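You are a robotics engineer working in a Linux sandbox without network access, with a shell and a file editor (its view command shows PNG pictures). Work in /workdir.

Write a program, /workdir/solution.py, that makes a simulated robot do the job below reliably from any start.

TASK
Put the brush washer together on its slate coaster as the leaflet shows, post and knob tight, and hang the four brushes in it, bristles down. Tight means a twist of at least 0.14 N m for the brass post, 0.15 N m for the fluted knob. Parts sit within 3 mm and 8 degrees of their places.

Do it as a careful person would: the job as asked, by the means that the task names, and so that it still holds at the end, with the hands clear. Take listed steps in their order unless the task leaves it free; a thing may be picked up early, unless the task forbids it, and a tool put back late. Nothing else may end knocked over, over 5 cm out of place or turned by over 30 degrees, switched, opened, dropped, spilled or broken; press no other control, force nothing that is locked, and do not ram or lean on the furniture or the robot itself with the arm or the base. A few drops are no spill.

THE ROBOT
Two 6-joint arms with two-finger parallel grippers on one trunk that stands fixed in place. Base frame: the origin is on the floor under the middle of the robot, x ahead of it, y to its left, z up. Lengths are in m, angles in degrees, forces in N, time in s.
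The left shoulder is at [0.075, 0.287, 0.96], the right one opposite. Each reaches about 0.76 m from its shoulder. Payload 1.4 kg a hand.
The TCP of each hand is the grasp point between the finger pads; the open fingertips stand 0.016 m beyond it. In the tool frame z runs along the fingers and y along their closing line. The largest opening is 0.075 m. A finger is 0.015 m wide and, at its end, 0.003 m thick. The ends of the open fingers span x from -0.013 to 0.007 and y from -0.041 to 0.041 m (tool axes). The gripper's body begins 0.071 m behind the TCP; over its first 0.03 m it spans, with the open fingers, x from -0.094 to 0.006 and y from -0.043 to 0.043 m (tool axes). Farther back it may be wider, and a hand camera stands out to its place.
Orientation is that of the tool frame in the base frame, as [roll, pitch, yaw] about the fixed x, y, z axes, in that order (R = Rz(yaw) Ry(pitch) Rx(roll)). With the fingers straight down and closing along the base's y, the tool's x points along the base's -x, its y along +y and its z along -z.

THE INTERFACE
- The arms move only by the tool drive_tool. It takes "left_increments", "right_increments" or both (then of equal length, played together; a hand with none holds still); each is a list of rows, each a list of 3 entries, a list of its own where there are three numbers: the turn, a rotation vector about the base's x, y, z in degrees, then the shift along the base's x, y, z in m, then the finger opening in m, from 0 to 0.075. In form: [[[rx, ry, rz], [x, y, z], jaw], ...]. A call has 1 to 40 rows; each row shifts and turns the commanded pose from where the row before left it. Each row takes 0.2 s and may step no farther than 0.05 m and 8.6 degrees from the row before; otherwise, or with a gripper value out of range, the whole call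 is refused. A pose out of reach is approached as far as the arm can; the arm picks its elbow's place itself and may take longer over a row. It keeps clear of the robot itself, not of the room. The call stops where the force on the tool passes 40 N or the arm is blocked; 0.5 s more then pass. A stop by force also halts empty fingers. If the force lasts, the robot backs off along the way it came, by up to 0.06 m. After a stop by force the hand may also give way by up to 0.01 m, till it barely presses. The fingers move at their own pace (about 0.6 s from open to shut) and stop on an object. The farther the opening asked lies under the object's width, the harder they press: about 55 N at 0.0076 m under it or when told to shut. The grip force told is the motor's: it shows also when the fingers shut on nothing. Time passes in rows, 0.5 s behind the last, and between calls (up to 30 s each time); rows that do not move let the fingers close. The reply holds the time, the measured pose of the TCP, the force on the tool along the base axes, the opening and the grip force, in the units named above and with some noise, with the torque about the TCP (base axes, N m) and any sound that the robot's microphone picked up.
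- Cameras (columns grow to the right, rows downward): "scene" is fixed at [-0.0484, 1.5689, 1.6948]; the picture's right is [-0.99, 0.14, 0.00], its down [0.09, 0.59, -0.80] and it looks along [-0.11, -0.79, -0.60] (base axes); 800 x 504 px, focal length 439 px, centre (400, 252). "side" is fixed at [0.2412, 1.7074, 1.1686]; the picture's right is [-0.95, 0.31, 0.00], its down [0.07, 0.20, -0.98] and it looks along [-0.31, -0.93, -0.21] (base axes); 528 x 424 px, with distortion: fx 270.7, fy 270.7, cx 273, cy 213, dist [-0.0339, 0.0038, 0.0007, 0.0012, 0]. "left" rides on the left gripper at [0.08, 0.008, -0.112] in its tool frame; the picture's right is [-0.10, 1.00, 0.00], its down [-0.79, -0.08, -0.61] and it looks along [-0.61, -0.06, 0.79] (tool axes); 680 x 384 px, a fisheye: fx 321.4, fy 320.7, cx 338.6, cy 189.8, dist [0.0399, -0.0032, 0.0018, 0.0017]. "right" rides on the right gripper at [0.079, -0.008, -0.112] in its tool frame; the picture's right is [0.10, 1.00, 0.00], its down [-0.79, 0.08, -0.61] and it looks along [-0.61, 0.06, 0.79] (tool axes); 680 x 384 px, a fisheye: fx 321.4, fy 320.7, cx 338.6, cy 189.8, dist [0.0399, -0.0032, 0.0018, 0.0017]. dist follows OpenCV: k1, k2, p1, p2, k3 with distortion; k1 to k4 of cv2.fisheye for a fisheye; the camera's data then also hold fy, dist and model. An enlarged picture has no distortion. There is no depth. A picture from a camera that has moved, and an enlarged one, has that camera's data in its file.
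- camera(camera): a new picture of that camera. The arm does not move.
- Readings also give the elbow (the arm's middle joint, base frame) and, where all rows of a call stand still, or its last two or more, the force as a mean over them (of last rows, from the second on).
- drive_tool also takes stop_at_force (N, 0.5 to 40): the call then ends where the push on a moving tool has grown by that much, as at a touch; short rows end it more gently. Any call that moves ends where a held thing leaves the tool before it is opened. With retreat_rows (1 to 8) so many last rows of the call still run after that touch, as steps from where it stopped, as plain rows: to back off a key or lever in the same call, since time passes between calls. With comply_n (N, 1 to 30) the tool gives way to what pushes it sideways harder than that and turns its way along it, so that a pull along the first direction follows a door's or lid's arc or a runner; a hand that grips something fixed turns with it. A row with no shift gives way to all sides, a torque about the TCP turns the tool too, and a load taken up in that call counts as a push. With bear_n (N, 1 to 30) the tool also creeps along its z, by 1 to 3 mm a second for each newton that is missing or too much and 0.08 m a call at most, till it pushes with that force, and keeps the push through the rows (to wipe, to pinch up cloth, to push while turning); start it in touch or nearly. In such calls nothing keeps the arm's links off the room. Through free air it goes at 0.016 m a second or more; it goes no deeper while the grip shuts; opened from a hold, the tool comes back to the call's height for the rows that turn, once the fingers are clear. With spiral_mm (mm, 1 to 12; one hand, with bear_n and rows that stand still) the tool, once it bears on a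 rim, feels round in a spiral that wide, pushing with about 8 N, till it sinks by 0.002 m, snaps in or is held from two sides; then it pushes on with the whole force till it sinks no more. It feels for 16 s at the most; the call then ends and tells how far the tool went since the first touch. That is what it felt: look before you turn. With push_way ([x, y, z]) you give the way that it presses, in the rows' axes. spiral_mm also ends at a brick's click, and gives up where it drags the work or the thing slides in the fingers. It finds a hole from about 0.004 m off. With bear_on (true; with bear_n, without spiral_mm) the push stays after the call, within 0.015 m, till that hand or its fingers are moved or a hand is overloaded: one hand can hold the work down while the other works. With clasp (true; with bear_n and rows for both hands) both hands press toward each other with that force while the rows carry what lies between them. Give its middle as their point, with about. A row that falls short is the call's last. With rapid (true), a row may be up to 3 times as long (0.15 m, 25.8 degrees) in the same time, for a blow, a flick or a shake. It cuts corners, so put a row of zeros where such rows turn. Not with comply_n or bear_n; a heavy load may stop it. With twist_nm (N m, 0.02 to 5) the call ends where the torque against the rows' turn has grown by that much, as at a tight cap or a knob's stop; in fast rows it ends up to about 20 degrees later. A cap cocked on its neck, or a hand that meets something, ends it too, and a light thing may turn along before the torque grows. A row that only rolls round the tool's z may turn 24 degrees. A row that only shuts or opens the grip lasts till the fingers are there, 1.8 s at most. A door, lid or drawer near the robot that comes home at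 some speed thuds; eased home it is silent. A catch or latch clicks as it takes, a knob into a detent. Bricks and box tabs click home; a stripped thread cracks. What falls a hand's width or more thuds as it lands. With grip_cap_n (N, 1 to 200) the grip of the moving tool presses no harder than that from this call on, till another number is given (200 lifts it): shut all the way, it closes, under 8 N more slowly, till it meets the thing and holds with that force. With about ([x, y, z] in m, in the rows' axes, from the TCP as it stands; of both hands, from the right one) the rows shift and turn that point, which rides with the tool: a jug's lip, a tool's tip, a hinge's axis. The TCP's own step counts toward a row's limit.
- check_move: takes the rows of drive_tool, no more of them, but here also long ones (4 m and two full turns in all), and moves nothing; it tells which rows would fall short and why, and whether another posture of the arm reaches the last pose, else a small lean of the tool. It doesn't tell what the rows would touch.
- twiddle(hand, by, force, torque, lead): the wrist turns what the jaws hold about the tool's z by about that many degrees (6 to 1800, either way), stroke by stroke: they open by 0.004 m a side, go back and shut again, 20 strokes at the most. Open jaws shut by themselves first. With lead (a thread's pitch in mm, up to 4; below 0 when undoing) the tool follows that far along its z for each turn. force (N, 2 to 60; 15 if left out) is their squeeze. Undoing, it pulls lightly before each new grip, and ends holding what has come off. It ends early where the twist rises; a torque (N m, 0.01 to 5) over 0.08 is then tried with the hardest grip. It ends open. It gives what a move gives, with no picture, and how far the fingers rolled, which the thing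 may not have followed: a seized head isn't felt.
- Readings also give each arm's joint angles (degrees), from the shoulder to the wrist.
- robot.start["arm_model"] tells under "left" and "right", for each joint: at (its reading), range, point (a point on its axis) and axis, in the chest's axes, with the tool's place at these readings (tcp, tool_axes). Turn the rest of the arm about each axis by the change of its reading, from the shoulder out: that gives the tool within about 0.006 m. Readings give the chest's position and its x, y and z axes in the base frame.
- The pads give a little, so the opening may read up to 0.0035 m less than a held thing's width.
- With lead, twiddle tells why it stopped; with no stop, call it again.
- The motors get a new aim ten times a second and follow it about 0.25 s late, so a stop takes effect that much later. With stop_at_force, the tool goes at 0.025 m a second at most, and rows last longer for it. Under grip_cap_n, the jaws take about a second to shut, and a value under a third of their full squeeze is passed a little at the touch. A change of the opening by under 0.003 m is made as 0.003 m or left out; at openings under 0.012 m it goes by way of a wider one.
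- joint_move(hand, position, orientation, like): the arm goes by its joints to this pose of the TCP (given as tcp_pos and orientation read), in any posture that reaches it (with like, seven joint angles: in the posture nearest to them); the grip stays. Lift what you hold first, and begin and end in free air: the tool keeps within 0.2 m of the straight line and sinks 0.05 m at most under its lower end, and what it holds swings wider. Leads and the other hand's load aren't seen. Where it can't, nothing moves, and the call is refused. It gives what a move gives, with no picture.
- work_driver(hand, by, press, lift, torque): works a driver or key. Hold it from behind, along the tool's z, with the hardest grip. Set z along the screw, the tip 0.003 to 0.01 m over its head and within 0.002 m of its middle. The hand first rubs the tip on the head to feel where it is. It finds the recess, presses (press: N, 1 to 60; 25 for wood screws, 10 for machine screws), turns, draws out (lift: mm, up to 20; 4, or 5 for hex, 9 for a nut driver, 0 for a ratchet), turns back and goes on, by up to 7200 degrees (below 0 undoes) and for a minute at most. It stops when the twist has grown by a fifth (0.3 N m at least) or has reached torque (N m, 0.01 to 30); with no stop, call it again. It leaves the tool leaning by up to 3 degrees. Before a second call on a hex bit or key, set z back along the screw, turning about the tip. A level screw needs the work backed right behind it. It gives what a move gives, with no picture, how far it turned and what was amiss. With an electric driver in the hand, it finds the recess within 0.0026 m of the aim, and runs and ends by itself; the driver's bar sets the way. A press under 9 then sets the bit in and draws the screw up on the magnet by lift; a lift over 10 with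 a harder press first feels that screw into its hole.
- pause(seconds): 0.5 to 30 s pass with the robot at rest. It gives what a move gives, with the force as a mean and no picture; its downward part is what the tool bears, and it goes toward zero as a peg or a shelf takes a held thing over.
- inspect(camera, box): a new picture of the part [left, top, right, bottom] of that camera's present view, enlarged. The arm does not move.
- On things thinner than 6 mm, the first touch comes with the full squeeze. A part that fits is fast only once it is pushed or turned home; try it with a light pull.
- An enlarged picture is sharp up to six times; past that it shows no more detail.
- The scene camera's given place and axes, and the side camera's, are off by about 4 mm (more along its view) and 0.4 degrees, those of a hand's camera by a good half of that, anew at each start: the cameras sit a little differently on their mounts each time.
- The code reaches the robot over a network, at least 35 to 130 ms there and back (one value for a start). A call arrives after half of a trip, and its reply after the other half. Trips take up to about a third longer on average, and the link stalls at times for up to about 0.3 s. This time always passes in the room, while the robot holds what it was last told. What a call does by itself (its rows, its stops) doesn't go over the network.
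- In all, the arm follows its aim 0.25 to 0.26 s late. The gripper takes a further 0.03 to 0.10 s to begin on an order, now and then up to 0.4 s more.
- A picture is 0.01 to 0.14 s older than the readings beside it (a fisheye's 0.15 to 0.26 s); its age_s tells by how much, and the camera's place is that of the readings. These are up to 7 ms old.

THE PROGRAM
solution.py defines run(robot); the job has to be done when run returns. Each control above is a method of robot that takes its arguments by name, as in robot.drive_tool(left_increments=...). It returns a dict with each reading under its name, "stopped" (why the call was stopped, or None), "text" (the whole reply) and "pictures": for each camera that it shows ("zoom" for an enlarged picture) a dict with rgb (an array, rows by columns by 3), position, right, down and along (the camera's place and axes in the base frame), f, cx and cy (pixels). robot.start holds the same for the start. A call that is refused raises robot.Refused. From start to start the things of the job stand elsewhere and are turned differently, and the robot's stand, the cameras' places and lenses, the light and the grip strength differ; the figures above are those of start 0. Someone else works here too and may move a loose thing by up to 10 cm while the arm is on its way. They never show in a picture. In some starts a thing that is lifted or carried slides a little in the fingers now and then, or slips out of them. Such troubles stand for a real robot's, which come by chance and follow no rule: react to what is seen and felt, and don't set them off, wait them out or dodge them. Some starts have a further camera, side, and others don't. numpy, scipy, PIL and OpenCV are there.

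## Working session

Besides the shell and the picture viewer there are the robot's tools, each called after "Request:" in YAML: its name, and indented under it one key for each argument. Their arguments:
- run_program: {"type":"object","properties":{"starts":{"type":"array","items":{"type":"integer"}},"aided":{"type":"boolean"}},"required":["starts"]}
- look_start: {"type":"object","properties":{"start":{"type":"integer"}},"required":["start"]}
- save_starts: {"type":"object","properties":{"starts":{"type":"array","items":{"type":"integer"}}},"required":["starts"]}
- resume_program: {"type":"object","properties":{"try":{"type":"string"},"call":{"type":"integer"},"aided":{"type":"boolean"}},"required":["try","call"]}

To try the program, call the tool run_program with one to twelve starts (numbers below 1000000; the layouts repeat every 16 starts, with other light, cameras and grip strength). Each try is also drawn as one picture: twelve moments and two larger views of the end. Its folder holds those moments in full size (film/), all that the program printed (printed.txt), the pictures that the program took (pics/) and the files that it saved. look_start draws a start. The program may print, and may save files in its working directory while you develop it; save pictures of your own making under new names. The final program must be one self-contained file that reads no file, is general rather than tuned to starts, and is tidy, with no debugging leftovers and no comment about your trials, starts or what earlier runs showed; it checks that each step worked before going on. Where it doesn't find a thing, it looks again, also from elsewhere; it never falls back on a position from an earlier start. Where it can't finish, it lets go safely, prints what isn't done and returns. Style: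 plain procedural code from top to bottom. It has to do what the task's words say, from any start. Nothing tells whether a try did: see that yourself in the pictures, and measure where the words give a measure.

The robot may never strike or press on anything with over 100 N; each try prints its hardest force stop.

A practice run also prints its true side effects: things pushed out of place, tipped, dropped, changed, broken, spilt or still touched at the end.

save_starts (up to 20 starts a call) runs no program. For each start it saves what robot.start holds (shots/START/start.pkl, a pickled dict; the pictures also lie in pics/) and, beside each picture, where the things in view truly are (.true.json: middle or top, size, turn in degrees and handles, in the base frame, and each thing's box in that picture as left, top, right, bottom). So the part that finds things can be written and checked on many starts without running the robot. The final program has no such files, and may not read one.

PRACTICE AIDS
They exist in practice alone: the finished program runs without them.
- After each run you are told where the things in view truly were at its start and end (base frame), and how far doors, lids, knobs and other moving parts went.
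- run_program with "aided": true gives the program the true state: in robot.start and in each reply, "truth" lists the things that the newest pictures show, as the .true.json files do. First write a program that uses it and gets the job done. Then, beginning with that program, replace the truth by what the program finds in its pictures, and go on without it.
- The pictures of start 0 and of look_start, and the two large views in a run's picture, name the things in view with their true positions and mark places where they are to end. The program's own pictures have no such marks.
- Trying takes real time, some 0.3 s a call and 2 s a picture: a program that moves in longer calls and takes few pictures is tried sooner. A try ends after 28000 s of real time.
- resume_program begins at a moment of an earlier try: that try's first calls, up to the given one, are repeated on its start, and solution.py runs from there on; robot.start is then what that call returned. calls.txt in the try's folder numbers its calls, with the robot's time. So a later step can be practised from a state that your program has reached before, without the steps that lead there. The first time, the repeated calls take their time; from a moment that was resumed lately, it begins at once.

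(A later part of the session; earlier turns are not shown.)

```bash
cd /workdir && cat src/60_handling.py src/70_screwing.py src/90_dev.py dev/x2.py dev/x3.py dev/x4.py build.py lg
```

```text
# ---------------------------------------------------------------- taking and placing parts

# Per part, in mm: its width in the grip, the fingers' play round it, how far beyond the TCP its axis lies,
# and the height of that point; what it sits on, at what height, and at what height it first meets it.
GRIP = {"pot": (8, 24, 4, 46), "sieve": (18, 20, 6, 32), "post": (16, 22, 4, 40), "holder": (22, 22, 11, 12),
        "knob": (26, 22, 8, 2.5), "brush": (11.5, 16, 7, 132)}
SEAT = {"pot": ("coaster", 16, 23), "sieve": ("pot", 4, 56), "post": ("pot", 44, 55), "holder": ("post", 52, 85),
        "knob": ("post", 74, 85), "brush": ("holder", -66, 10)}


def opening(name):
    width, play = GRIP[kind(name)][:2]
    return (width + play) * MM


def grasp(name, lean, spin):
    """The tool's pose in a part's frame, its fingers leaning so far from the part's axis."""
    depth, height = GRIP[kind(name)][2:]
    if kind(name) in ("holder", "knob"):
        height += depth * np.cos(np.radians(lean)) + 6 * abs(np.sin(np.radians(lean)))
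    return frame(attitude(spin, lean), (0, 0, height * MM)) @ shift(z=-depth * MM)


def seat(name, lift=0.0):
    """Where a part belongs, or that far above."""
    on, height, _ = SEAT[kind(name)]
    x, y = RINGS[THINGS[name]["ring"]] if kind(name) == "brush" else (0, 0)
    return pose(on) @ shift(x * MM, y * MM, height * MM + lift)


def entry(name):
    return (SEAT[kind(name)][2] - SEAT[kind(name)][1]) * MM


def cost_of(hand, poses, jaw, room, least=0.001):
    """How awkward it is to pass through these poses; infinite where it can't be done."""
    free = min(slack(hand, T) for T in poses)
    gap = min(clearance(hand, T, jaw, room) for T in poses) if free > 3 else -1
    if gap < least:
        return np.inf
    q = joints(hand, poses[0])
    return max(0, 16 - free) / 6 + max(0, 0.012 - gap) / 0.006 + (q[5] / 80) ** 2 + ((q[4] - 90) / 50) ** 2


def spins(name):
    return np.arange(30, 390, 60 if kind(name) == "post" else 15)


def takes(hand, name, lean, room):
    """The ways to take a part where it is, each with its cost."""
    at = pose(name)
    for spin in spins(name):
        T = at @ grasp(name, lean, spin)
        yield cost_of(hand, [T, T @ shift(z=-0.03), T @ shift(z=-0.06), shift(z=0.04) @ T], opening(name), room), spin


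def gives(hand, name, lean, room):
    """The ways to put a part in its place, each with its cost and the heading of the fingers."""
    jaw = (GRIP[kind(name)][0] + 8) * MM
    for yaw in range(0, 360, 15):
        poses = [frame(p=seat(name, lift)[:3, 3]) @ grasp(name, lean, yaw) for lift in (0, entry(name) + 0.02)]
        yield cost_of(hand, poses, jaw, room), yaw


def plan_carry(name):
    options = []
    for hand in SIDE:
        room = surroundings(hand, [name], other_arm=False)
        for lean in range(10, 60, 5):
            (take, spin), (give, yaw) = min(takes(hand, name, lean, room)), min(gives(hand, name, lean, room))
            options.append((take + give + ((lean - 20) / 25) ** 2, hand, lean, spin, yaw))
    log("plan", name, min(options))  # dev
    if min(options)[0] == np.inf:
        raise Trouble("no way to carry the " + name)
    return min(options)[1:]


def in_hand(hand, name):
    """Takes a part to be gripped, and so to lie midway between the pads."""
    attach(name, hand)
    at = THINGS[name]["at"]
    point = apply(at, inv(at)[2, 3] * UP)
    at = shift(y=-point[1]) @ turn_about(point, swing(at[:3, 2], at[:3, 2] * [1, 0, 1])) @ at
    put(name, hand, at, np.zeros(6))
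    loosen(name, spread([0.5, 1.5, 0.5], [1.2, 0.3, 1.2]), pose(hand))
    S[hand]["holds"] = name


def pick(hand, name, lean, spin):
    G = grasp(name, lean, spin)
    travel(hand, pose(name) @ G @ shift(z=-0.06), opening(name))
    if not look(hand, [name]):
        raise Trouble("lost the " + name)
    move(hand, pose(name) @ G @ shift(z=-0.01))
    look(hand, [name])
    settle(hand, pose(name) @ G, 1.2 * MM)
    set_jaw(hand, 0)
    log("gripped", name, S[hand]["width"], logo(inv(pose(name) @ G) @ pose(hand)) * ([57.3] * 3 + [1000] * 3))  # dev
    in_hand(hand, name)
    move(hand, shift(z=0.04) @ pose(hand), step=0.012)
    loosen(name, spread([0, 3, 0], [2, 0, 2]), pose(hand))
    look(hand, [name])


def tool_for(hand, name, target):
    """The tool's pose that lines the held part's axis up with a target, turned about it as it is now."""
    now = pose(name)
    return frame(swing(now[:3, 2], target[:3, 2]) @ now[:3, :3], target[:3, 3]) @ inv(now) @ pose(hand)


def miss(name):
    """How far a part is from its place: sideways, upward and in degrees."""
    off = inv(seat(name)) @ pose(name)
    return norm(off[:2, 3]), off[2, 3], angle(off[:3, 2], UP)


def step_to(hand, name, lift):
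    T, now = tool_for(hand, name, seat(name, lift)), pose(hand)
    spin = rotvec(T[:3, :3] @ now[:3, :3].T)
    nudge(hand, seat(name, lift)[:3, 3] - pose(name)[:3, 3], spin * (norm(spin) > np.radians(0.5)), pose(name)[:3, 3])
    off = inv(seat(name)) @ pose(name)  # dev
    log("   step", "%.1f" % (lift / MM), off[:3, 3] / MM, "%.1f" % miss(name)[2], "lag", (S[hand]["aim"] - S[hand]["read"])[:3, 3] / MM, S["reply"][hand + "_ft_force"])  # dev


def stack(name):
    """The parts that a part comes to sit on, from the top down."""
    below = SEAT[kind(name)][0]
    return [below] + (stack(below) if below in SEAT else [])


def look_at_joint(hand, name):
    names = [name] + stack(name)[:2]
    return look(hand, names, np.concatenate([extent(part, 3) for part in (name, names[1 + (names[1] == "post")])]))


def bring_over(hand, name, lean, yaw):
    over = frame(p=seat(name, entry(name) + 0.02)[:3, 3]) @ grasp(name, lean, yaw)
    travel(hand, over)
    loosen(name, spread([0.2, 3, 0.2], [2, 0, 2]), pose(hand))
    look_at_joint(hand, name)
    for lift in (0.012, 0.008):
        step_to(hand, name, entry(name) + lift)
    look_at_joint(hand, name)
    for lift in (0.005, 0.003):
        step_to(hand, name, entry(name) + lift)
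    for _ in range(4):
        look_at_joint(hand, name)
        if miss(name)[0] < 0.8 * MM:
            break
        step_to(hand, name, entry(name) + 0.002)


def let_go(hand, name, on):
    set_jaw(hand, (GRIP[kind(name)][0] + 10) * MM)
    S[hand]["holds"] = None
    attach(name, on)
    loosen(name, spread([1, 1, 1], 1.0))
    move(hand, shift(z=0.02) @ pose(hand) @ shift(z=-0.03))


def place(name):
    hand, lean, spin, yaw = plan_carry(name)
    pick(hand, name, lean, spin)
    bring_over(hand, name, lean, yaw)
    for lift in np.append(entry(name) - 0.003, np.linspace(entry(name) - 0.003, -0.001, 4)[1:]):
        step_to(hand, name, lift)
    look_at_joint(hand, name)
    let_go(hand, name, SEAT[kind(name)][0])
    look_at_joint(hand, name)
    log("placed", name, miss(name))  # dev
    on, height, _ = SEAT[kind(name)]
    at = inv(pose(on)) @ pose(name)
    put(name, on, frame(rz(heading(at[:3, 0])), (0, 0, height * MM)), spread([0.2, 0.2, 2 * (name == "holder")], [0.6, 0.6, 0.2]))
    return hand


# ---------------------------------------------------------------- screwing

PITCH, THREAD = 1.25 * MM, 5 * MM


def wrench(name, lean, yaw):
    """The tool's pose for turning a part that stands on its thread."""
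    lower = 3 * MM * (name == "knob")
    return frame(p=pose(name)[:3, 3] - lower * UP) @ grasp(name, lean, yaw)


def turning_jaw(name):
    return (GRIP[name][0] + 15) * MM


def yaws_for(hand, name, lean, room):
    middle = azimuth(hand, pose(name)[:3, 3])
    return [yaw for yaw in middle + np.arange(-100, 101, 10) if slack(hand, wrench(name, lean, yaw)) > 6
            and clearance(hand, wrench(name, lean, yaw), turning_jaw(name), room) > 0.004]


def widest(yaws, span):
    """The ends of the widest unbroken run of headings, cut down to span at the most."""
    runs = np.split(np.array(yaws), np.flatnonzero(np.diff(yaws) > 11) + 1)
    run = max(runs, key=len)
    if len(run) == 0:
        return 0.0, 0.0
    spare = max(0, run[-1] - run[0] - span) / 2
    return run[0] + spare, run[-1] - spare


def plan_strokes(name):
    options = []
    for hand in SIDE:
        room = surroundings(hand, [name], other_arm=False)
        for lean in range(15, 55, 5):
            low, high = widest(yaws_for(hand, name, lean, room), 180)
            options.append((high - low - 2 * abs(lean - 20) + 10 * (hand == S["last"]), hand, lean, low, high))
    log("strokes", max(options))  # dev
    return max(options)[1:]


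def on_axis(name, lift, sigma):
    """Takes a part to stand centred and upright on what bears it, about so far above its seat."""
    on, height, _ = SEAT[name]
    at = inv(pose(on)) @ pose(name)
    put(name, on, frame(rz(heading(at[:3, 0])), (0, 0, height * MM + lift)), sigma)


def yaw_of(hand):
    return heading(pose(hand)[:3, 1]) - 90


def sweep(hand, name, lean, start, end, step, sink=0.0, **options):
    """Swings the hand round the part's axis."""
    count = int(abs(end - start) / step) + 1
    poses = [shift(z=-sink) @ wrench(name, lean, yaw) for yaw in np.linspace(start, end, count + 1)[1:]]
    return drive(hand, [reading_for(hand, T) for T in poses], turn=step + 0.3, step=0.05, **options)


def twist(hand):
    return S["reply"][hand + "_wrist_torque"][2]


def stroke(hand, name, lean, low, high, step=8.0, **options):
    """Grips the part near the heading high and turns it toward low; gives the turn and the twist at its end."""
    start = high - ((high - heading(pose(name)[:3, 0]) + 38) % 60 - 8 if name == "post" and high - low > 85 else 0)
    now = start + wrap(yaw_of(hand) - start + 90) - 90
    sweep(hand, name, lean, now, start, 20, rapid=True, rest=1)
    look_at_joint(hand, name)
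    settle(hand, wrench(name, lean, start), 1.3 * MM, height=2, tries=3)
    set_jaw(hand, 0)
    log("   width", S[hand]["width"], "at", wrap(start - heading(pose(name)[:3, 0]), 60))  # dev
    stopped = sweep(hand, name, lean, start, low, step, 0.004, **options)
    turn = (start - yaw_of(hand) + 30) % 360 - 30
    log("   stroke %.0f" % turn, "twist", twist(hand), "h %.1f" % (miss(name)[1] / MM), stopped)  # dev
    return turn, stopped


def end_stroke(hand, name, turn):
    set_jaw(hand, turning_jaw(name))
    THINGS[name]["at"] = THINGS[name]["at"] @ frame(rz(-turn), (0, 0, -min(max(miss(name)[1], 0), turn / 360 * PITCH)))
    loosen(name, spread([0, 0, 4 * (name == "post")], [0, 0, 0.25]))
    loosen("pot", spread([0.05, 0.05, 0], [0.5, 0.5, 0.02]))
    loosen("coaster", spread(0, [0.3, 0.3, 0]))
    if name == "knob":
        loosen("holder", spread([0, 0, 4], 0))


def approach_axis(hand, name, lean, yaw):
    travel(hand, shift(z=0.025) @ wrench(name, lean, yaw) @ shift(z=-0.03), turning_jaw(name))
    look_at_joint(hand, name)
    move(hand, wrench(name, lean, yaw) @ shift(z=-0.012))


def leave_axis(hand):
    move(hand, shift(z=0.025) @ pose(hand) @ shift(z=-0.03))


def run_down(name):
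    hand, lean, low, high = plan_strokes(name)
    if hand != S["last"]:
        leave_axis(S["last"])
        approach_axis(hand, name, lean, high)
    turned_by = 0
    while turned_by < 4 * 360 and miss(name)[1] > 0.1 * MM:
        turn, _ = stroke(hand, name, lean, low, high)
        end_stroke(hand, name, turn)
        turned_by += turn
    leave_axis(hand)


RIM_JAW = 0.04


def on_rim(yaw, tilt):
    """The tool's pose with the lower edges of both fingers resting on the pot's rim."""
    across = np.sqrt(0.046 ** 2 - (RIM_JAW / 2 + 0.002) ** 2)
    return frame(attitude(yaw, tilt), pose("pot")[:3, 3] + rz(yaw) @ vec(-across, 0, 0.056)) @ shift(-0.006, 0, -0.006)


def arm_balls(hand, T, jaw):
    return np.concatenate([hand_balls(T, jaw), link_balls(hand, T)[1]])


def plan_tightening(name):
    options = []
    for hand in SIDE:
        helper = OTHER[hand]
        room = surroundings(hand, [name], other_arm=False)
        turns = {lean: [(yaw, arm_balls(hand, wrench(name, lean, yaw), turning_jaw(name)))
                        for yaw in yaws_for(hand, name, lean, room)] for lean in (20, 30, 40)}
        room = surroundings(helper, ["pot"], other_arm=False)
        for rest in itertools.product(range(-120, 121, 20), (60, 66)):
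            T = on_rim(*rest)
            cost = cost_of(helper, [T, shift(z=-0.008) @ T, shift(z=0.02) @ T @ shift(z=-0.03)], RIM_JAW, room, 0.008)
            if cost < np.inf:
                balls = arm_balls(helper, T, RIM_JAW)
                for lean, turn in turns.items():
                    gaps = [gap_between(balls, other) for _, other in turn]
                    for gap in (0.01, 0.018, 0.028):
                        low, high = widest([yaw for (yaw, _), g in zip(turn, gaps) if g > gap], 90)
                        if high - low >= 40:
                            options.append((cost + (90 - high + low) / 20 + (0.028 - gap) / 0.006 + lean / 30,
                                            hand, lean, low, high, rest, gap))
    log("tighten", min(options))  # dev
    return min(options)[1:6]


def steady_pot(hand, rest):
    travel(hand, shift(z=0.02) @ on_rim(*rest) @ shift(z=-0.03), RIM_JAW)
    look(hand, ["pot", "coaster"])
    move(hand, shift(z=0.008) @ on_rim(*rest))
    look(hand, ["pot", "coaster"])
    settle(hand, shift(z=0.002) @ on_rim(*rest), 1.5 * MM, tries=3)
    S[hand]["holds"] = "pot"


def free_pot(hand):
    S[hand]["holds"] = None
    move(hand, shift(z=0.02) @ pose(hand) @ shift(z=-0.03))


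import pickle, time
from PIL import Image
np.set_printoptions(precision=2, suppress=True, linewidth=220)
DEV = {"n": 0, "t0": time.time(), "file": None}


def log(*a):
    if DEV["file"] is None:
        DEV["file"] = open("log.txt", "w")
    print("[%4.0f|%4.0f]" % (S.get("reply", {}).get("clock", 0), time.time() - DEV["t0"]), *a, file=DEV["file"], flush=True)


def show(hand, pic, names, result):
    DEV["n"] += 1
    img = ((pic["rgb"] / 255.) ** 0.7 * 255).astype(np.uint8).copy()
    for name in names:
        u, good = pic["dev"][name]
        for p, g in zip(u, good):
            cv2.circle(img, tuple((p * 16).astype(int)), 11, (0, 255, 0) if g > .4 else (255, 0, 255), -1, cv2.LINE_AA, 4)
    Image.fromarray(img[::-1, ::-1]).save("fit%03d.jpg" % DEV["n"], quality=88)
    exp = relative(names, "camera " + hand)[0]
    log("  fit%03d" % DEV["n"], hand, "x%.1f" % (pic["f"] / 321), "sur %.0f" % result["surprise"], " | ".join(
        "%s %.2f/%d d%.1fmm %.1fdeg" % (n, *result["match"][n], norm(a[:3, 3] - b[:3, 3]) / MM, angle(a[:3, 2], b[:3, 2]))
        for n, a, b in zip(names, exp, result["poses"])))


def truth(word, reply=None):
    return [t for t in (reply or S["robot"].start)["truth"] if word in t["name"]]


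def put_truth():
    for name, word in (("coaster", "coaster"), ("pot", "pot"), ("sieve", "sieve"), ("holder", "holder"), ("knob", "knob"), ("post", "brass")):
        t = truth(word)[0]
        put(name, None, frame(rz(t["yaw"] + 30 * (name == "post")), t["centre"][:2] + [t["foot_top_z"][0]]),
            spread([1, 1, 3] if name == "post" else [.05, .05, 2 * (name == "holder")], [1, 1, .1]))
    put("block", "post", shift(z=-0.006), spread(0, 0))
    attach("block", None)
    for i, t in enumerate(truth("wash")):
        R = rz(t["yaw"] + 90) @ ry(90)
        put("brush %d" % i, None, frame(R, np.array(t["centre"]) - R[:, 2] * 0.085), spread([1, 1, 0], 1))


WORDS = {"post": "brass", "brush": "wash", "block": "block"}
CENTRE = {"coaster": 11.5, "pot": 28, "sieve": 20, "post": 42.5, "holder": 11, "knob": 9.5, "brush": 85, "block": 12}


def against_truth(names):
    if not DEV.get("truth"):
        return
    out = []
    for n in names:
        if kind(n) in CENTRE:
            c = apply(pose(n), [0, 0, CENTRE[kind(n)] * MM])
            ts = [t for t in DEV["truth"] if WORDS.get(kind(n), kind(n)) in t["name"]]
            if ts:
                t = min(ts, key=lambda t: norm(c - t["centre"]))
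                out.append("%s %s z%.0f tilt %.0f/%s yaw %s" % (n, np.round((c - t["centre"]) / MM), t["foot_top_z"][0] / MM, angle(pose(n)[:3, 2], UP), t["tilt"], t["yaw"]))
    log("         truth:", " | ".join(out))


def checkpoint(tag):
    state = {k: v for k, v in S.items() if k not in ("robot", "reply")}
    pickle.dump((state, THINGS, S["reply"]["clock"]), open("ck_%s.pkl" % tag, "wb"))
    log("CHECKPOINT", tag, "clock", S["reply"]["clock"])


def restore(robot, blob):
    import base64, zlib
    state, things, _ = pickle.loads(zlib.decompress(base64.b64decode(blob)))
    S.update(state, robot=robot, reply=robot.start)
    THINGS.update(things)
def view_pose(hand, point, R, dist, up=16):
    a = np.radians(37.6 - up)
    return frame(R, point - R @ (vec(-np.sin(a), 0, np.cos(a)) * dist + [0.0795, 0, -0.112]))
def dev_survey():
    for h in SIDE:
        for az, tilt in ((-25, 5), (15, 15)):
            az = az * SIDE[h]
            T = frame(attitude(az, tilt), arm_base(h) + rz(az)[:, 0] * 0.33 + vec(0, 0, 0.0))
            travel(h, T)
            pic = take_picture(h)
            measure(h, pic, ["fingers " + h])
            measure(h, pic, [n for n in parts() if n != "block"])
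        measure(h, take_picture(h, apply(pose(h), [[0, .045, .01], [0, -.045, .01]])), ["fingers " + h])
def run(robot):
    begin(robot); put_truth()
    dev_survey()
    place("pot")
    checkpoint("pot")
    place("sieve")
    checkpoint("sieve")
    hand, lean, spin, yaw = plan_carry("post")
    pick(hand, "post", lean, spin)
    bring_over(hand, "post", lean, yaw + 45)
    checkpoint("over")
    for lift in (9, 7, 6): 
        step_to(hand, "post", lift * MM)
    look_at_joint(hand, "post")
    checkpoint("on")
def yaws(word="brass"):
    t = {w: [x for x in S["reply"]["truth"] if w in x["name"]] for w in (word, "pot", "coaster")}
    y = [(v[0]["yaw"], v[0]["tilt"]) if v else None for v in t.values()]
    return y, wrap(y[0][0] - y[1][0]) if y[0] and y[1] else None
def state(hand, tag):
    r = S["reply"]
    dq = joints(hand, S[hand]["aim"]) - joints(hand, S[hand]["read"])
    log(tag, "yaw %.0f" % yaw_of(hand), "lag", np.round((S[hand]["aim"] - S[hand]["read"])[:3, 3] / MM), "dq6 %.1f" % dq[5], "F", np.round(r[hand + "_ft_force"]), "M", r[hand + "_wrist_torque"], yaws(), "other", r[OTHER[hand] + "_wrist_torque"], np.round(r[OTHER[hand] + "_ft_force"]), S[hand]["width"])
REC = []
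def rec(hand):
    r = S["reply"]; REC.append(dict(hand=hand, aim=S[hand]["aim"], read=S[hand]["read"], F=r[hand + "_mean force"], M=r[hand + "_wrist_torque"], q=r[hand + "_joint angles"]))
    pickle.dump(REC, open("rec.pkl", "wb"))
def run(robot):
    restore(robot, BLOB)
    hand = S["last"] = "left"; name = "post"
    set_jaw(hand, 0.031); S[hand]["holds"] = None
    on_axis("post", 0, spread([.1, .1, 3], [.1, .1, .5]))
    look_at_joint(hand, name)
    leave_axis(hand)
    hand, lean, low, high, rest = plan_tightening(name)
    helper = OTHER[hand]
    steady_pot(helper, rest)
    checkpoint("rim")
    for k in range(9):
        nudge(helper, vec(0, 0, -0.004), rest=3); state(helper, "press %s" % (logo(inv(on_rim(*rest)) @ pose(helper)) * ([57.3] * 3 + [1000] * 3))); rec(helper)
        if S["reply"][helper + "_mean force"][2] > 11: break
    look(helper, ["pot", "coaster"])
    approach_axis(hand, name, lean, high)
    checkpoint("held")
    turn, stopped = stroke(hand, name, lean, low, high, 2.5, twist_nm=0.15)
    state(hand, "stopped")
    for k in range(14):
        nudge(hand, np.zeros(3), np.radians(vec(0, 0, -3)), pose(name)[:3, 3], rest=2); state(hand, "   turn"); rec(hand); rec(helper)
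    for k in range(6):
        nudge(hand, np.zeros(3), np.radians(vec(0, 0, 3)), pose(name)[:3, 3], rest=2); state(hand, "   back"); rec(hand); rec(helper)
def dev_survey():
    for h in SIDE:
        for az, tilt in ((-25, 5), (15, 15)):
            az = az * SIDE[h]
            T = frame(attitude(az, tilt), arm_base(h) + rz(az)[:, 0] * 0.33 + vec(0, 0, 0.0))
            travel(h, T)
            pic = take_picture(h)
            measure(h, pic, ["fingers " + h])
            measure(h, pic, [n for n in parts() if n != "block"])
def run(robot):
    begin(robot); put_truth()
    dev_survey()
    out = []
    drive("right", [reading_for("right", T) for T in by_joints("right", [pose("right"), frame(attitude(80, 55), (0.36, -0.10, 1.0))])], 0.075, rest=1, step=0.05)
    for yaw, tilt, jaw in ((0, 0, 0.02), (-90, 0, 0.02), (-90, 0, 0.075), (-10, 70, 0.02), (70, 0, 0.02)):
        drive("left", [reading_for("left", T) for T in by_joints("left", [pose("left"), frame(attitude(yaw, tilt), (0.36 + 0.08 * (tilt > 0), 0.12, 0.9 + 0.06 * (tilt > 0)))])], jaw, rest=3, step=0.05)
        pic = take_picture("right", hand_balls(pose("left"), jaw)[:, :3])
        measure("right", pic, ["fingers left"], 0.2)
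        out.append(({k: v for k, v in pic.items() if k not in ("log", "field", "dev")}, inv(pose("camera right")) @ pose("left"), S["left"]["width"]))
    pickle.dump(out, open("hand.pkl", "wb"))
import sys,glob,re,base64,zlib
final=len(sys.argv)>1 and sys.argv[1]=='final'
out=''
files=sorted(glob.glob('src/[0-8]*.py'))
for f in files: out+=open(f).read()
if final:
    out=''.join(l for l in out.splitlines(True) if not l.rstrip().endswith('# dev'))
else:
    out+=open('src/90_dev.py').read()
    open('lib.py','w').write(out)
    for f in sys.argv[1:]:
        if f.endswith('.pkl'): out+='\n\nBLOB = %r\n'%base64.b64encode(zlib.compress(open(f,'rb').read()))
        else: out+='\n\n'+open(f).read()
open('solution.py','w').write(out)
compile(out,'solution.py','exec')
#!/bin/bash
# lg RUN [grep -v pattern] [width]
grep -Ev "${2:- fit0| fit[1-9]|truth:}" runs/$1/log.txt | sed -E 's/np\.(float|int)64//g; s/([0-9]\.[0-9]{3})[0-9]+/\1/g; s/  +/ /g' | cut -c1-${3:-220}
```

View /workdir/runs/014_start4/film.png

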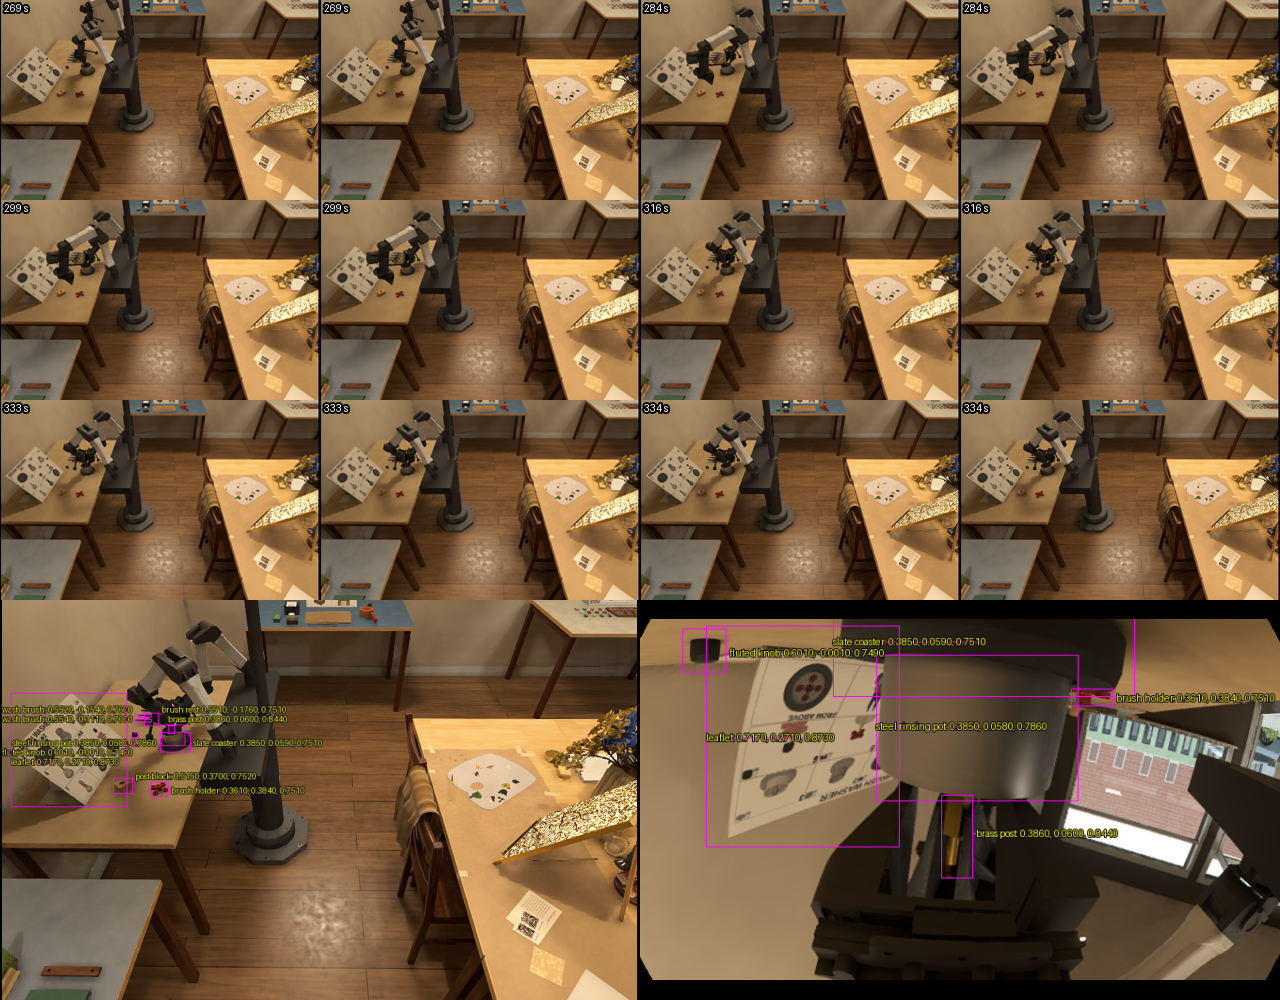

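```bash
cd /workdir && ./lg 014_start4 "zzz" 260 | head -70; cat runs/014_start4/printed.txt | head; ls runs/014_start4/film runs/014_start4/pics; tail -50 runs/014_start4/calls.txt | cut -c1-150
```

```text
[ 271| 4] fit001 left x1.9 sur 9 post 0.92/411 d1.1mm 0.2deg | pot 0.94/667 d1.2mm 0.2deg | coaster 0.83/515 d1.2mm 0.0deg
[ 271| 4] truth: post [-1. 0. 0.] z800 tilt 0/0 yaw -15.0 | pot [-1. 0. -0.] z756 tilt 0/0 yaw -139.0 | coaster [-1. 1. 0.] z740 tilt 0/0 yaw -43.0
[ 272| 7] tighten ((4.731), 'left', 40, (-126.590), (-36.590), (60, 66), 0.01)
[ 282| 20] fit002 right x2.4 sur 7 pot 0.90/670 d3.3mm 0.6deg | coaster 0.91/479 d3.2mm 0.6deg
[ 282| 20] truth: pot [-0. 0. -0.] z756 tilt 0/0 yaw -139.0 | coaster [-1. 1. 0.] z740 tilt 0/0 yaw -43.0
[ 284| 23] fit003 right x2.7 sur 7 pot 0.77/383 d2.1mm 0.3deg | coaster 0.90/548 d2.5mm 0.4deg
[ 284| 23] truth: pot [-0. 0. -0.] z756 tilt 0/0 yaw -139.0 | coaster [-1. 1. 0.] z740 tilt 0/0 yaw -43.0
[ 286| 26] CHECKPOINT rim clock 286.5
[ 288| 27] press [ 0.04 0.29 0.01 -1.17 0.39 0.55] yaw 60 lag [-0. 2. -0.] dq6 0.1 F [-0. -2. 0.] M [-0.02, -0.04, 0.03] ([(-15.0, 0), (-139.0, 0), (-43.0, 0)], 124.0) other [0.0, -0.02, 0.02] [1. 1. 0.] 0.04
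[ 289| 29] press [-0.05 0.06 -0.08 0.14 0.19 2.13] yaw 60 lag [-1. 1. -3.] dq6 0.1 F [-0. -2. 1.] M [-0.02, -0.01, 0.04] ([(-15.0, 0), (-139.0, 0), (-43.0, 0)], 124.0) other [0.06, -0.03, -0.03] [ 0. -1. -1.] 0.04
[ 291| 31] press [ 0.04 -0.62 -0.23 0.35 -0.59 4.4 ] yaw 60 lag [-2. -0. -6.] dq6 0.1 F [-0. -2. 2.] M [0.0, -0.03, -0.02] ([(-15.0, 0), (-139.0, 0), (-43.0, 0)], 124.0) other [0.03, 0.01, 0.03] [1. 0. 1.] 0.04
[ 292| 33] press [ 0.15 -1.21 -0.43 0.54 -0.78 6. ] yaw 60 lag [-3. -1. -9.] dq6 0.1 F [-0. -0. 3.] M [-0.02, 0.0, 0.01] ([(-15.0, 0), (-139.0, 0), (-43.0, 0)], 124.0) other [0.05, -0.01, 0.04] [ 1. -0. 0.] 0.04
[ 293| 36] press [ 0.26 -2.05 -0.69 0.71 -1.43 8.28] yaw 60 lag [ -5. -3. -12.] dq6 0.1 F [-2. -2. 4.] M [-0.04, -0.04, -0.03] ([(-15.0, 0), (-139.0, 0), (-43.0, 0)], 124.0) other [0.0, 0.0, 0.0] [2. 1. 1.] 0.04
[ 295| 38] press [ 0.36 -2.77 -0.9 0.52 -1.89 10.54] yaw 60 lag [ -6. -4. -15.] dq6 0.1 F [-2. -3. 5.] M [-0.02, -0.01, -0.03] ([(-15.0, 0), (-139.0, 0), (-43.0, 0)], 124.0) other [0.03, 0.02, 0.01] [-0. 0. 0.] 0.04
[ 296| 40] press [ 0.37 -3.38 -1.08 0.2 -2.91 13.23] yaw 60 lag [ -8. -6. -19.] dq6 0.1 F [-2. -2. 5.] M [-0.07, 0.01, -0.05] ([(-15.0, 0), (-138.0, 0), (-43.0, 0)], 123.0) other [0.04, 0.02, 0.01] [0. 1. 0.] 0.04
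[ 298| 42] press [ 0.38 -4.14 -1.35 0.26 -2.78 14.97] yaw 60 lag [ -9. -8. -22.] dq6 0.1 F [-2. -3. 5.] M [-0.01, 0.06, -0.01] ([(-15.0, 0), (-138.0, 0), (-43.0, 0)], 123.0) other [0.03, -0.01, 0.05] [1. 1. 0.] 0.04
[ 299| 44] press [ 0.55 -4.94 -1.39 0.21 -2.73 16.96] yaw 60 lag [-10. -9. -25.] dq6 -0.2 F [-2. -3. 6.] M [-0.05, 0.06, 0.05] ([(-15.0, 0), (-138.0, 0), (-43.0, 0)], 123.0) other [0.03, 0.01, 0.0] [1. 0. 0.] 0.04
[ 299| 46] fit004 right x2.3 sur 11 pot 0.97/315 d4.0mm 0.4deg | coaster 0.92/575 d4.1mm 0.4deg
[ 299| 46] truth: pot [-0. 0. -0.] z756 tilt 0/0 yaw -138.0 | coaster [-1. 1. 0.] z740 tilt 0/0 yaw -43.0
[ 304| 56] fit005 left x3.0 sur 12 post 0.89/513 d1.0mm 0.0deg | pot 0.95/471 d1.0mm 0.2deg | coaster 0.47/73 d1.2mm 0.2deg
[ 304| 56] truth: post [-0. 0. 0.] z800 tilt 0/0 yaw -15.0 | pot [-0. 0. -0.] z756 tilt 0/0 yaw -138.0 | coaster [-1. 1. 0.] z740 tilt 0/0 yaw -43.0
[ 305| 59] CHECKPOINT held clock 304.7
[ 306| 63] fit006 left x1.9 sur 41 post 0.86/522 d2.1mm 0.1deg | pot 0.92/633 d2.0mm 0.1deg | coaster 0.77/250 d1.5mm 0.2deg
[ 306| 63] truth: post [-0. 0. 0.] z800 tilt 0/0 yaw -15.0 | pot [-0. 0. -0.] z756 tilt 0/0 yaw -138.0 | coaster [-1. 1. 0.] z740 tilt 0/0 yaw -43.0
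[ 309| 68] width 0.015 at -29.850
[ 310| 70] stopped left stopped in row 3 (left hand): the torque grew by the amount asked; the commanded pose is now the measured one [ 2.47 7.15 -14.81]
[ 310| 70] stroke 1 twist -0.03 h -0.0 stopped in row 3 (left hand): the torque grew by the amount asked; the commanded pose is now the measured one
[ 310| 70] stopped yaw -76 lag [0. 0. 0.] dq6 0.0 F [2. 0. 1.] M [0.17, -0.06, -0.03] ([(-16.0, 0), (-138.0, 0), (-43.0, 0)], 122.0) other [0.07, -0.04, 0.04] [-0. -0. 0.] 0.015
[ 311| 73] turn yaw -78 lag [ 0. -1. 0.] dq6 -1.0 F [-2. 1. -0.] M [-0.04, -0.02, 0.04] ([(-18.0, 0), (-140.0, 0), (-43.0, 0)], 122.0) other [0.09, -0.08, 0.02] [ 0. -1. 2.] 0.015
[ 312| 75] turn yaw -81 lag [ 1. -1. 1.] dq6 -0.8 F [-1. 0. 1.] M [-0.08, -0.03, 0.06] ([(-21.0, 0), (-143.0, 0), (-43.0, 0)], 122.0) other [0.1, -0.09, 0.01] [ 0. -0. 0.] 0.015
[ 313| 77] turn yaw -84 lag [ 0. -2. 1.] dq6 -0.5 F [-2. 1. 0.] M [0.08, -0.05, 0.05] ([(-24.0, 0), (-146.0, 0), (-43.0, 0)], 122.0) other [0.05, -0.1, 0.0] [-0. -0. -0.] 0.015
[ 314| 80] turn yaw -86 lag [ 0. -4. 2.] dq6 -0.6 F [-3. 0. -0.] M [0.04, -0.06, 0.04] ([(-27.0, 0), (-149.0, 0), (-43.0, 0)], 122.0) other [0.05, -0.06, 0.05] [1. 0. 1.] 0.015
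[ 316| 82] turn yaw -90 lag [ 0. -4. 3.] dq6 -0.2 F [-3. 1. -1.] M [0.06, -0.14, 0.07] ([(-30.0, 0), (-152.0, 0), (-43.0, 0)], 122.0) other [0.1, -0.09, 0.03] [0. 0. 0.] 0.015
[ 317| 84] turn yaw -92 lag [ 1. -5. 3.] dq6 -0.7 F [-1. 0. 0.] M [0.12, -0.09, 0.1] ([(-32.0, 1), (-155.0, 1), (-43.0, 0)], 123.0) other [0.09, -0.05, 0.04] [-0. 0. 0.] 0.015
[ 318| 87] turn yaw -95 lag [ 1. -5. 3.] dq6 -0.3 F [-3. 0. 1.] M [0.12, -0.11, 0.07] ([(-35.0, 1), (-158.0, 1), (-43.0, 0)], 123.0) other [0.09, -0.08, 0.0] [-1. -0. -0.] 0.015
[ 319| 89] turn yaw -98 lag [ 1. -5. 4.] dq6 -0.5 F [-1. 1. -0.] M [0.07, -0.04, 0.05] ([(-38.0, 1), (-161.0, 1), (-43.0, 0)], 123.0) other [0.05, -0.06, 0.05] [-0. -0. -0.] 0.015
[ 320| 91] turn yaw -101 lag [ 0. -6. 5.] dq6 -0.4 F [-2. 0. -1.] M [0.08, -0.08, 0.05] ([(-41.0, 1), (-164.0, 1), (-43.0, 0)], 123.0) other [0.06, -0.09, 0.04] [-1. -0. -0.] 0.015
[ 322| 94] turn yaw -104 lag [-0. -6. 5.] dq6 -0.4 F [-5. 1. -0.] M [0.18, -0.13, 0.05] ([(-44.0, 1), (-167.0, 1), (-43.0, 0)], 123.0) other [0.06, -0.08, 0.03] [-0. -1. -0.] 0.015
[ 323| 96] turn yaw -107 lag [ 0. -7. 6.] dq6 -0.3 F [-2. 1. 0.] M [0.13, -0.06, 0.05] ([(-47.0, 2), (-170.0, 2), (-43.0, 0)], 123.0) other [0.04, -0.04, 0.04] [-0. -1. -0.] 0.015
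[ 324| 98] turn yaw -110 lag [ 0. -7. 6.] dq6 -0.6 F [-2. 1. 1.] M [0.11, -0.1, 0.03] ([(-50.0, 2), (-173.0, 2), (-43.0, 0)], 123.0) other [0.04, -0.07, 0.0] [0. 0. 0.] 0.015
[ 325| 101] turn yaw -113 lag [ 0. -7. 6.] dq6 -0.5 F [-5. 1. -1.] M [0.09, -0.02, 0.07] ([(-53.0, 2), (-176.0, 2), (-43.0, 0)], 123.0) other [0.07, -0.06, 0.01] [-0. -1. 0.] 0.015
[ 326| 103] turn yaw -116 lag [ 1. -7. 7.] dq6 -0.3 F [-3. -0. -0.] M [0.06, -0.01, 0.03] ([(-56.0, 2), (-179.0, 2), (-43.0, 0)], 123.0) other [0.04, -0.12, 0.01] [-0. 0. -0.] 0.015
[ 328| 105] back yaw -114 lag [-0. -6. 6.] dq6 0.3 F [ 0. -1. -1.] M [0.09, -0.15, -0.03] ([(-54.0, 2), (-176.0, 2), (-43.0, 0)], 122.0) other [0.06, -0.05, 0.03] [-0. 1. 1.] 0.015
[ 329| 107] back yaw -111 lag [ 0. -6. 6.] dq6 0.6 F [3. 0. 0.] M [0.08, -0.01, 0.0] ([(-51.0, 2), (-174.0, 2), (-43.0, 0)], 123.0) other [0.11, -0.09, 0.02] [-0. 0. -1.] 0.015
[ 330| 110] back yaw -108 lag [ 0. -5. 5.] dq6 0.5 F [2. 0. 0.] M [0.05, -0.09, -0.06] ([(-48.0, 2), (-171.0, 2), (-43.0, 0)], 123.0) other [0.1, -0.06, 0.02] [-0. -0. 0.] 0.015
[ 331| 113] back yaw -105 lag [ 0. -5. 5.] dq6 0.6 F [ 1. -0. 0.] M [0.07, -0.04, -0.03] ([(-45.0, 2), (-168.0, 2), (-43.0, 0)], 123.0) other [0.08, -0.11, 0.01] [-1. -0. 0.] 0.015
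[ 332| 114] back yaw -102 lag [ 0. -4. 4.] dq6 0.4 F [2. 1. 0.] M [0.05, -0.07, -0.01] ([(-42.0, 2), (-165.0, 2), (-43.0, 0)], 123.0) other [0.0, -0.01, 0.01] [-0. -0. 2.] 0.015
[ 334| 117] back yaw -99 lag [ 0. -4. 3.] dq6 0.6 F [3. 0. 1.] M [0.03, -0.01, -0.04] ([(-39.0, 2), (-162.0, 2), (-43.0, 0)], 123.0) other [0.1, -0.07, 0.02] [-0. 0. -0.] 0.015
runs/014_start4/film:
00_269s.png
01_269s.png
02_284s.png
03_284s.png
04_299s.png
05_299s.png
06_316s.png
07_316s.png
08_333s.png
09_333s.png
10_334s.png
11_334s.png

runs/014_start4/pics:
291_zoom.json
291_zoom.png
295_zoom.json
295_zoom.png
298_zoom.json
298_zoom.png
312_zoom.json
312_zoom.png
314_zoom.json
314_zoom.png
317_zoom.json
317_zoom.png
251 270.7 s drive_tool
252 270.8 s inspect
253 272.2 s drive_tool
254 278.1 s drive_tool
255 282.3 s drive_tool
256 282.4 s inspect
257 283.9 s drive_tool
258 283.9 s inspect
259 284.9 s drive_tool
260 285.7 s drive_tool
261 286.5 s drive_tool
262 287.8 s drive_tool
263 289.2 s drive_tool
264 290.6 s drive_tool
265 292.0 s drive_tool
266 293.4 s drive_tool
267 294.8 s drive_tool
268 296.1 s drive_tool
269 297.5 s drive_tool
270 298.9 s drive_tool
271 299.0 s inspect
272 303.5 s drive_tool
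273 303.5 s inspect
274 304.7 s drive_tool
275 305.9 s drive_tool
276 306.0 s inspect
277 307.0 s drive_tool
278 307.8 s drive_tool
279 308.7 s drive_tool
280 309.8 s drive_tool
281 310.9 s drive_tool
282 312.1 s drive_tool
283 313.3 s drive_tool
284 314.5 s drive_tool
285 315.7 s drive_tool
286 316.9 s drive_tool
287 318.1 s drive_tool
288 319.3 s drive_tool
289 320.4 s drive_tool
290 321.6 s drive_tool
291 322.8 s drive_tool
292 324.0 s drive_tool
293 325.2 s drive_tool
294 326.4 s drive_tool
295 327.6 s drive_tool
296 328.8 s drive_tool
297 329.9 s drive_tool
298 331.1 s drive_tool
299 332.3 s drive_tool
300 333.5 s drive_tool
```

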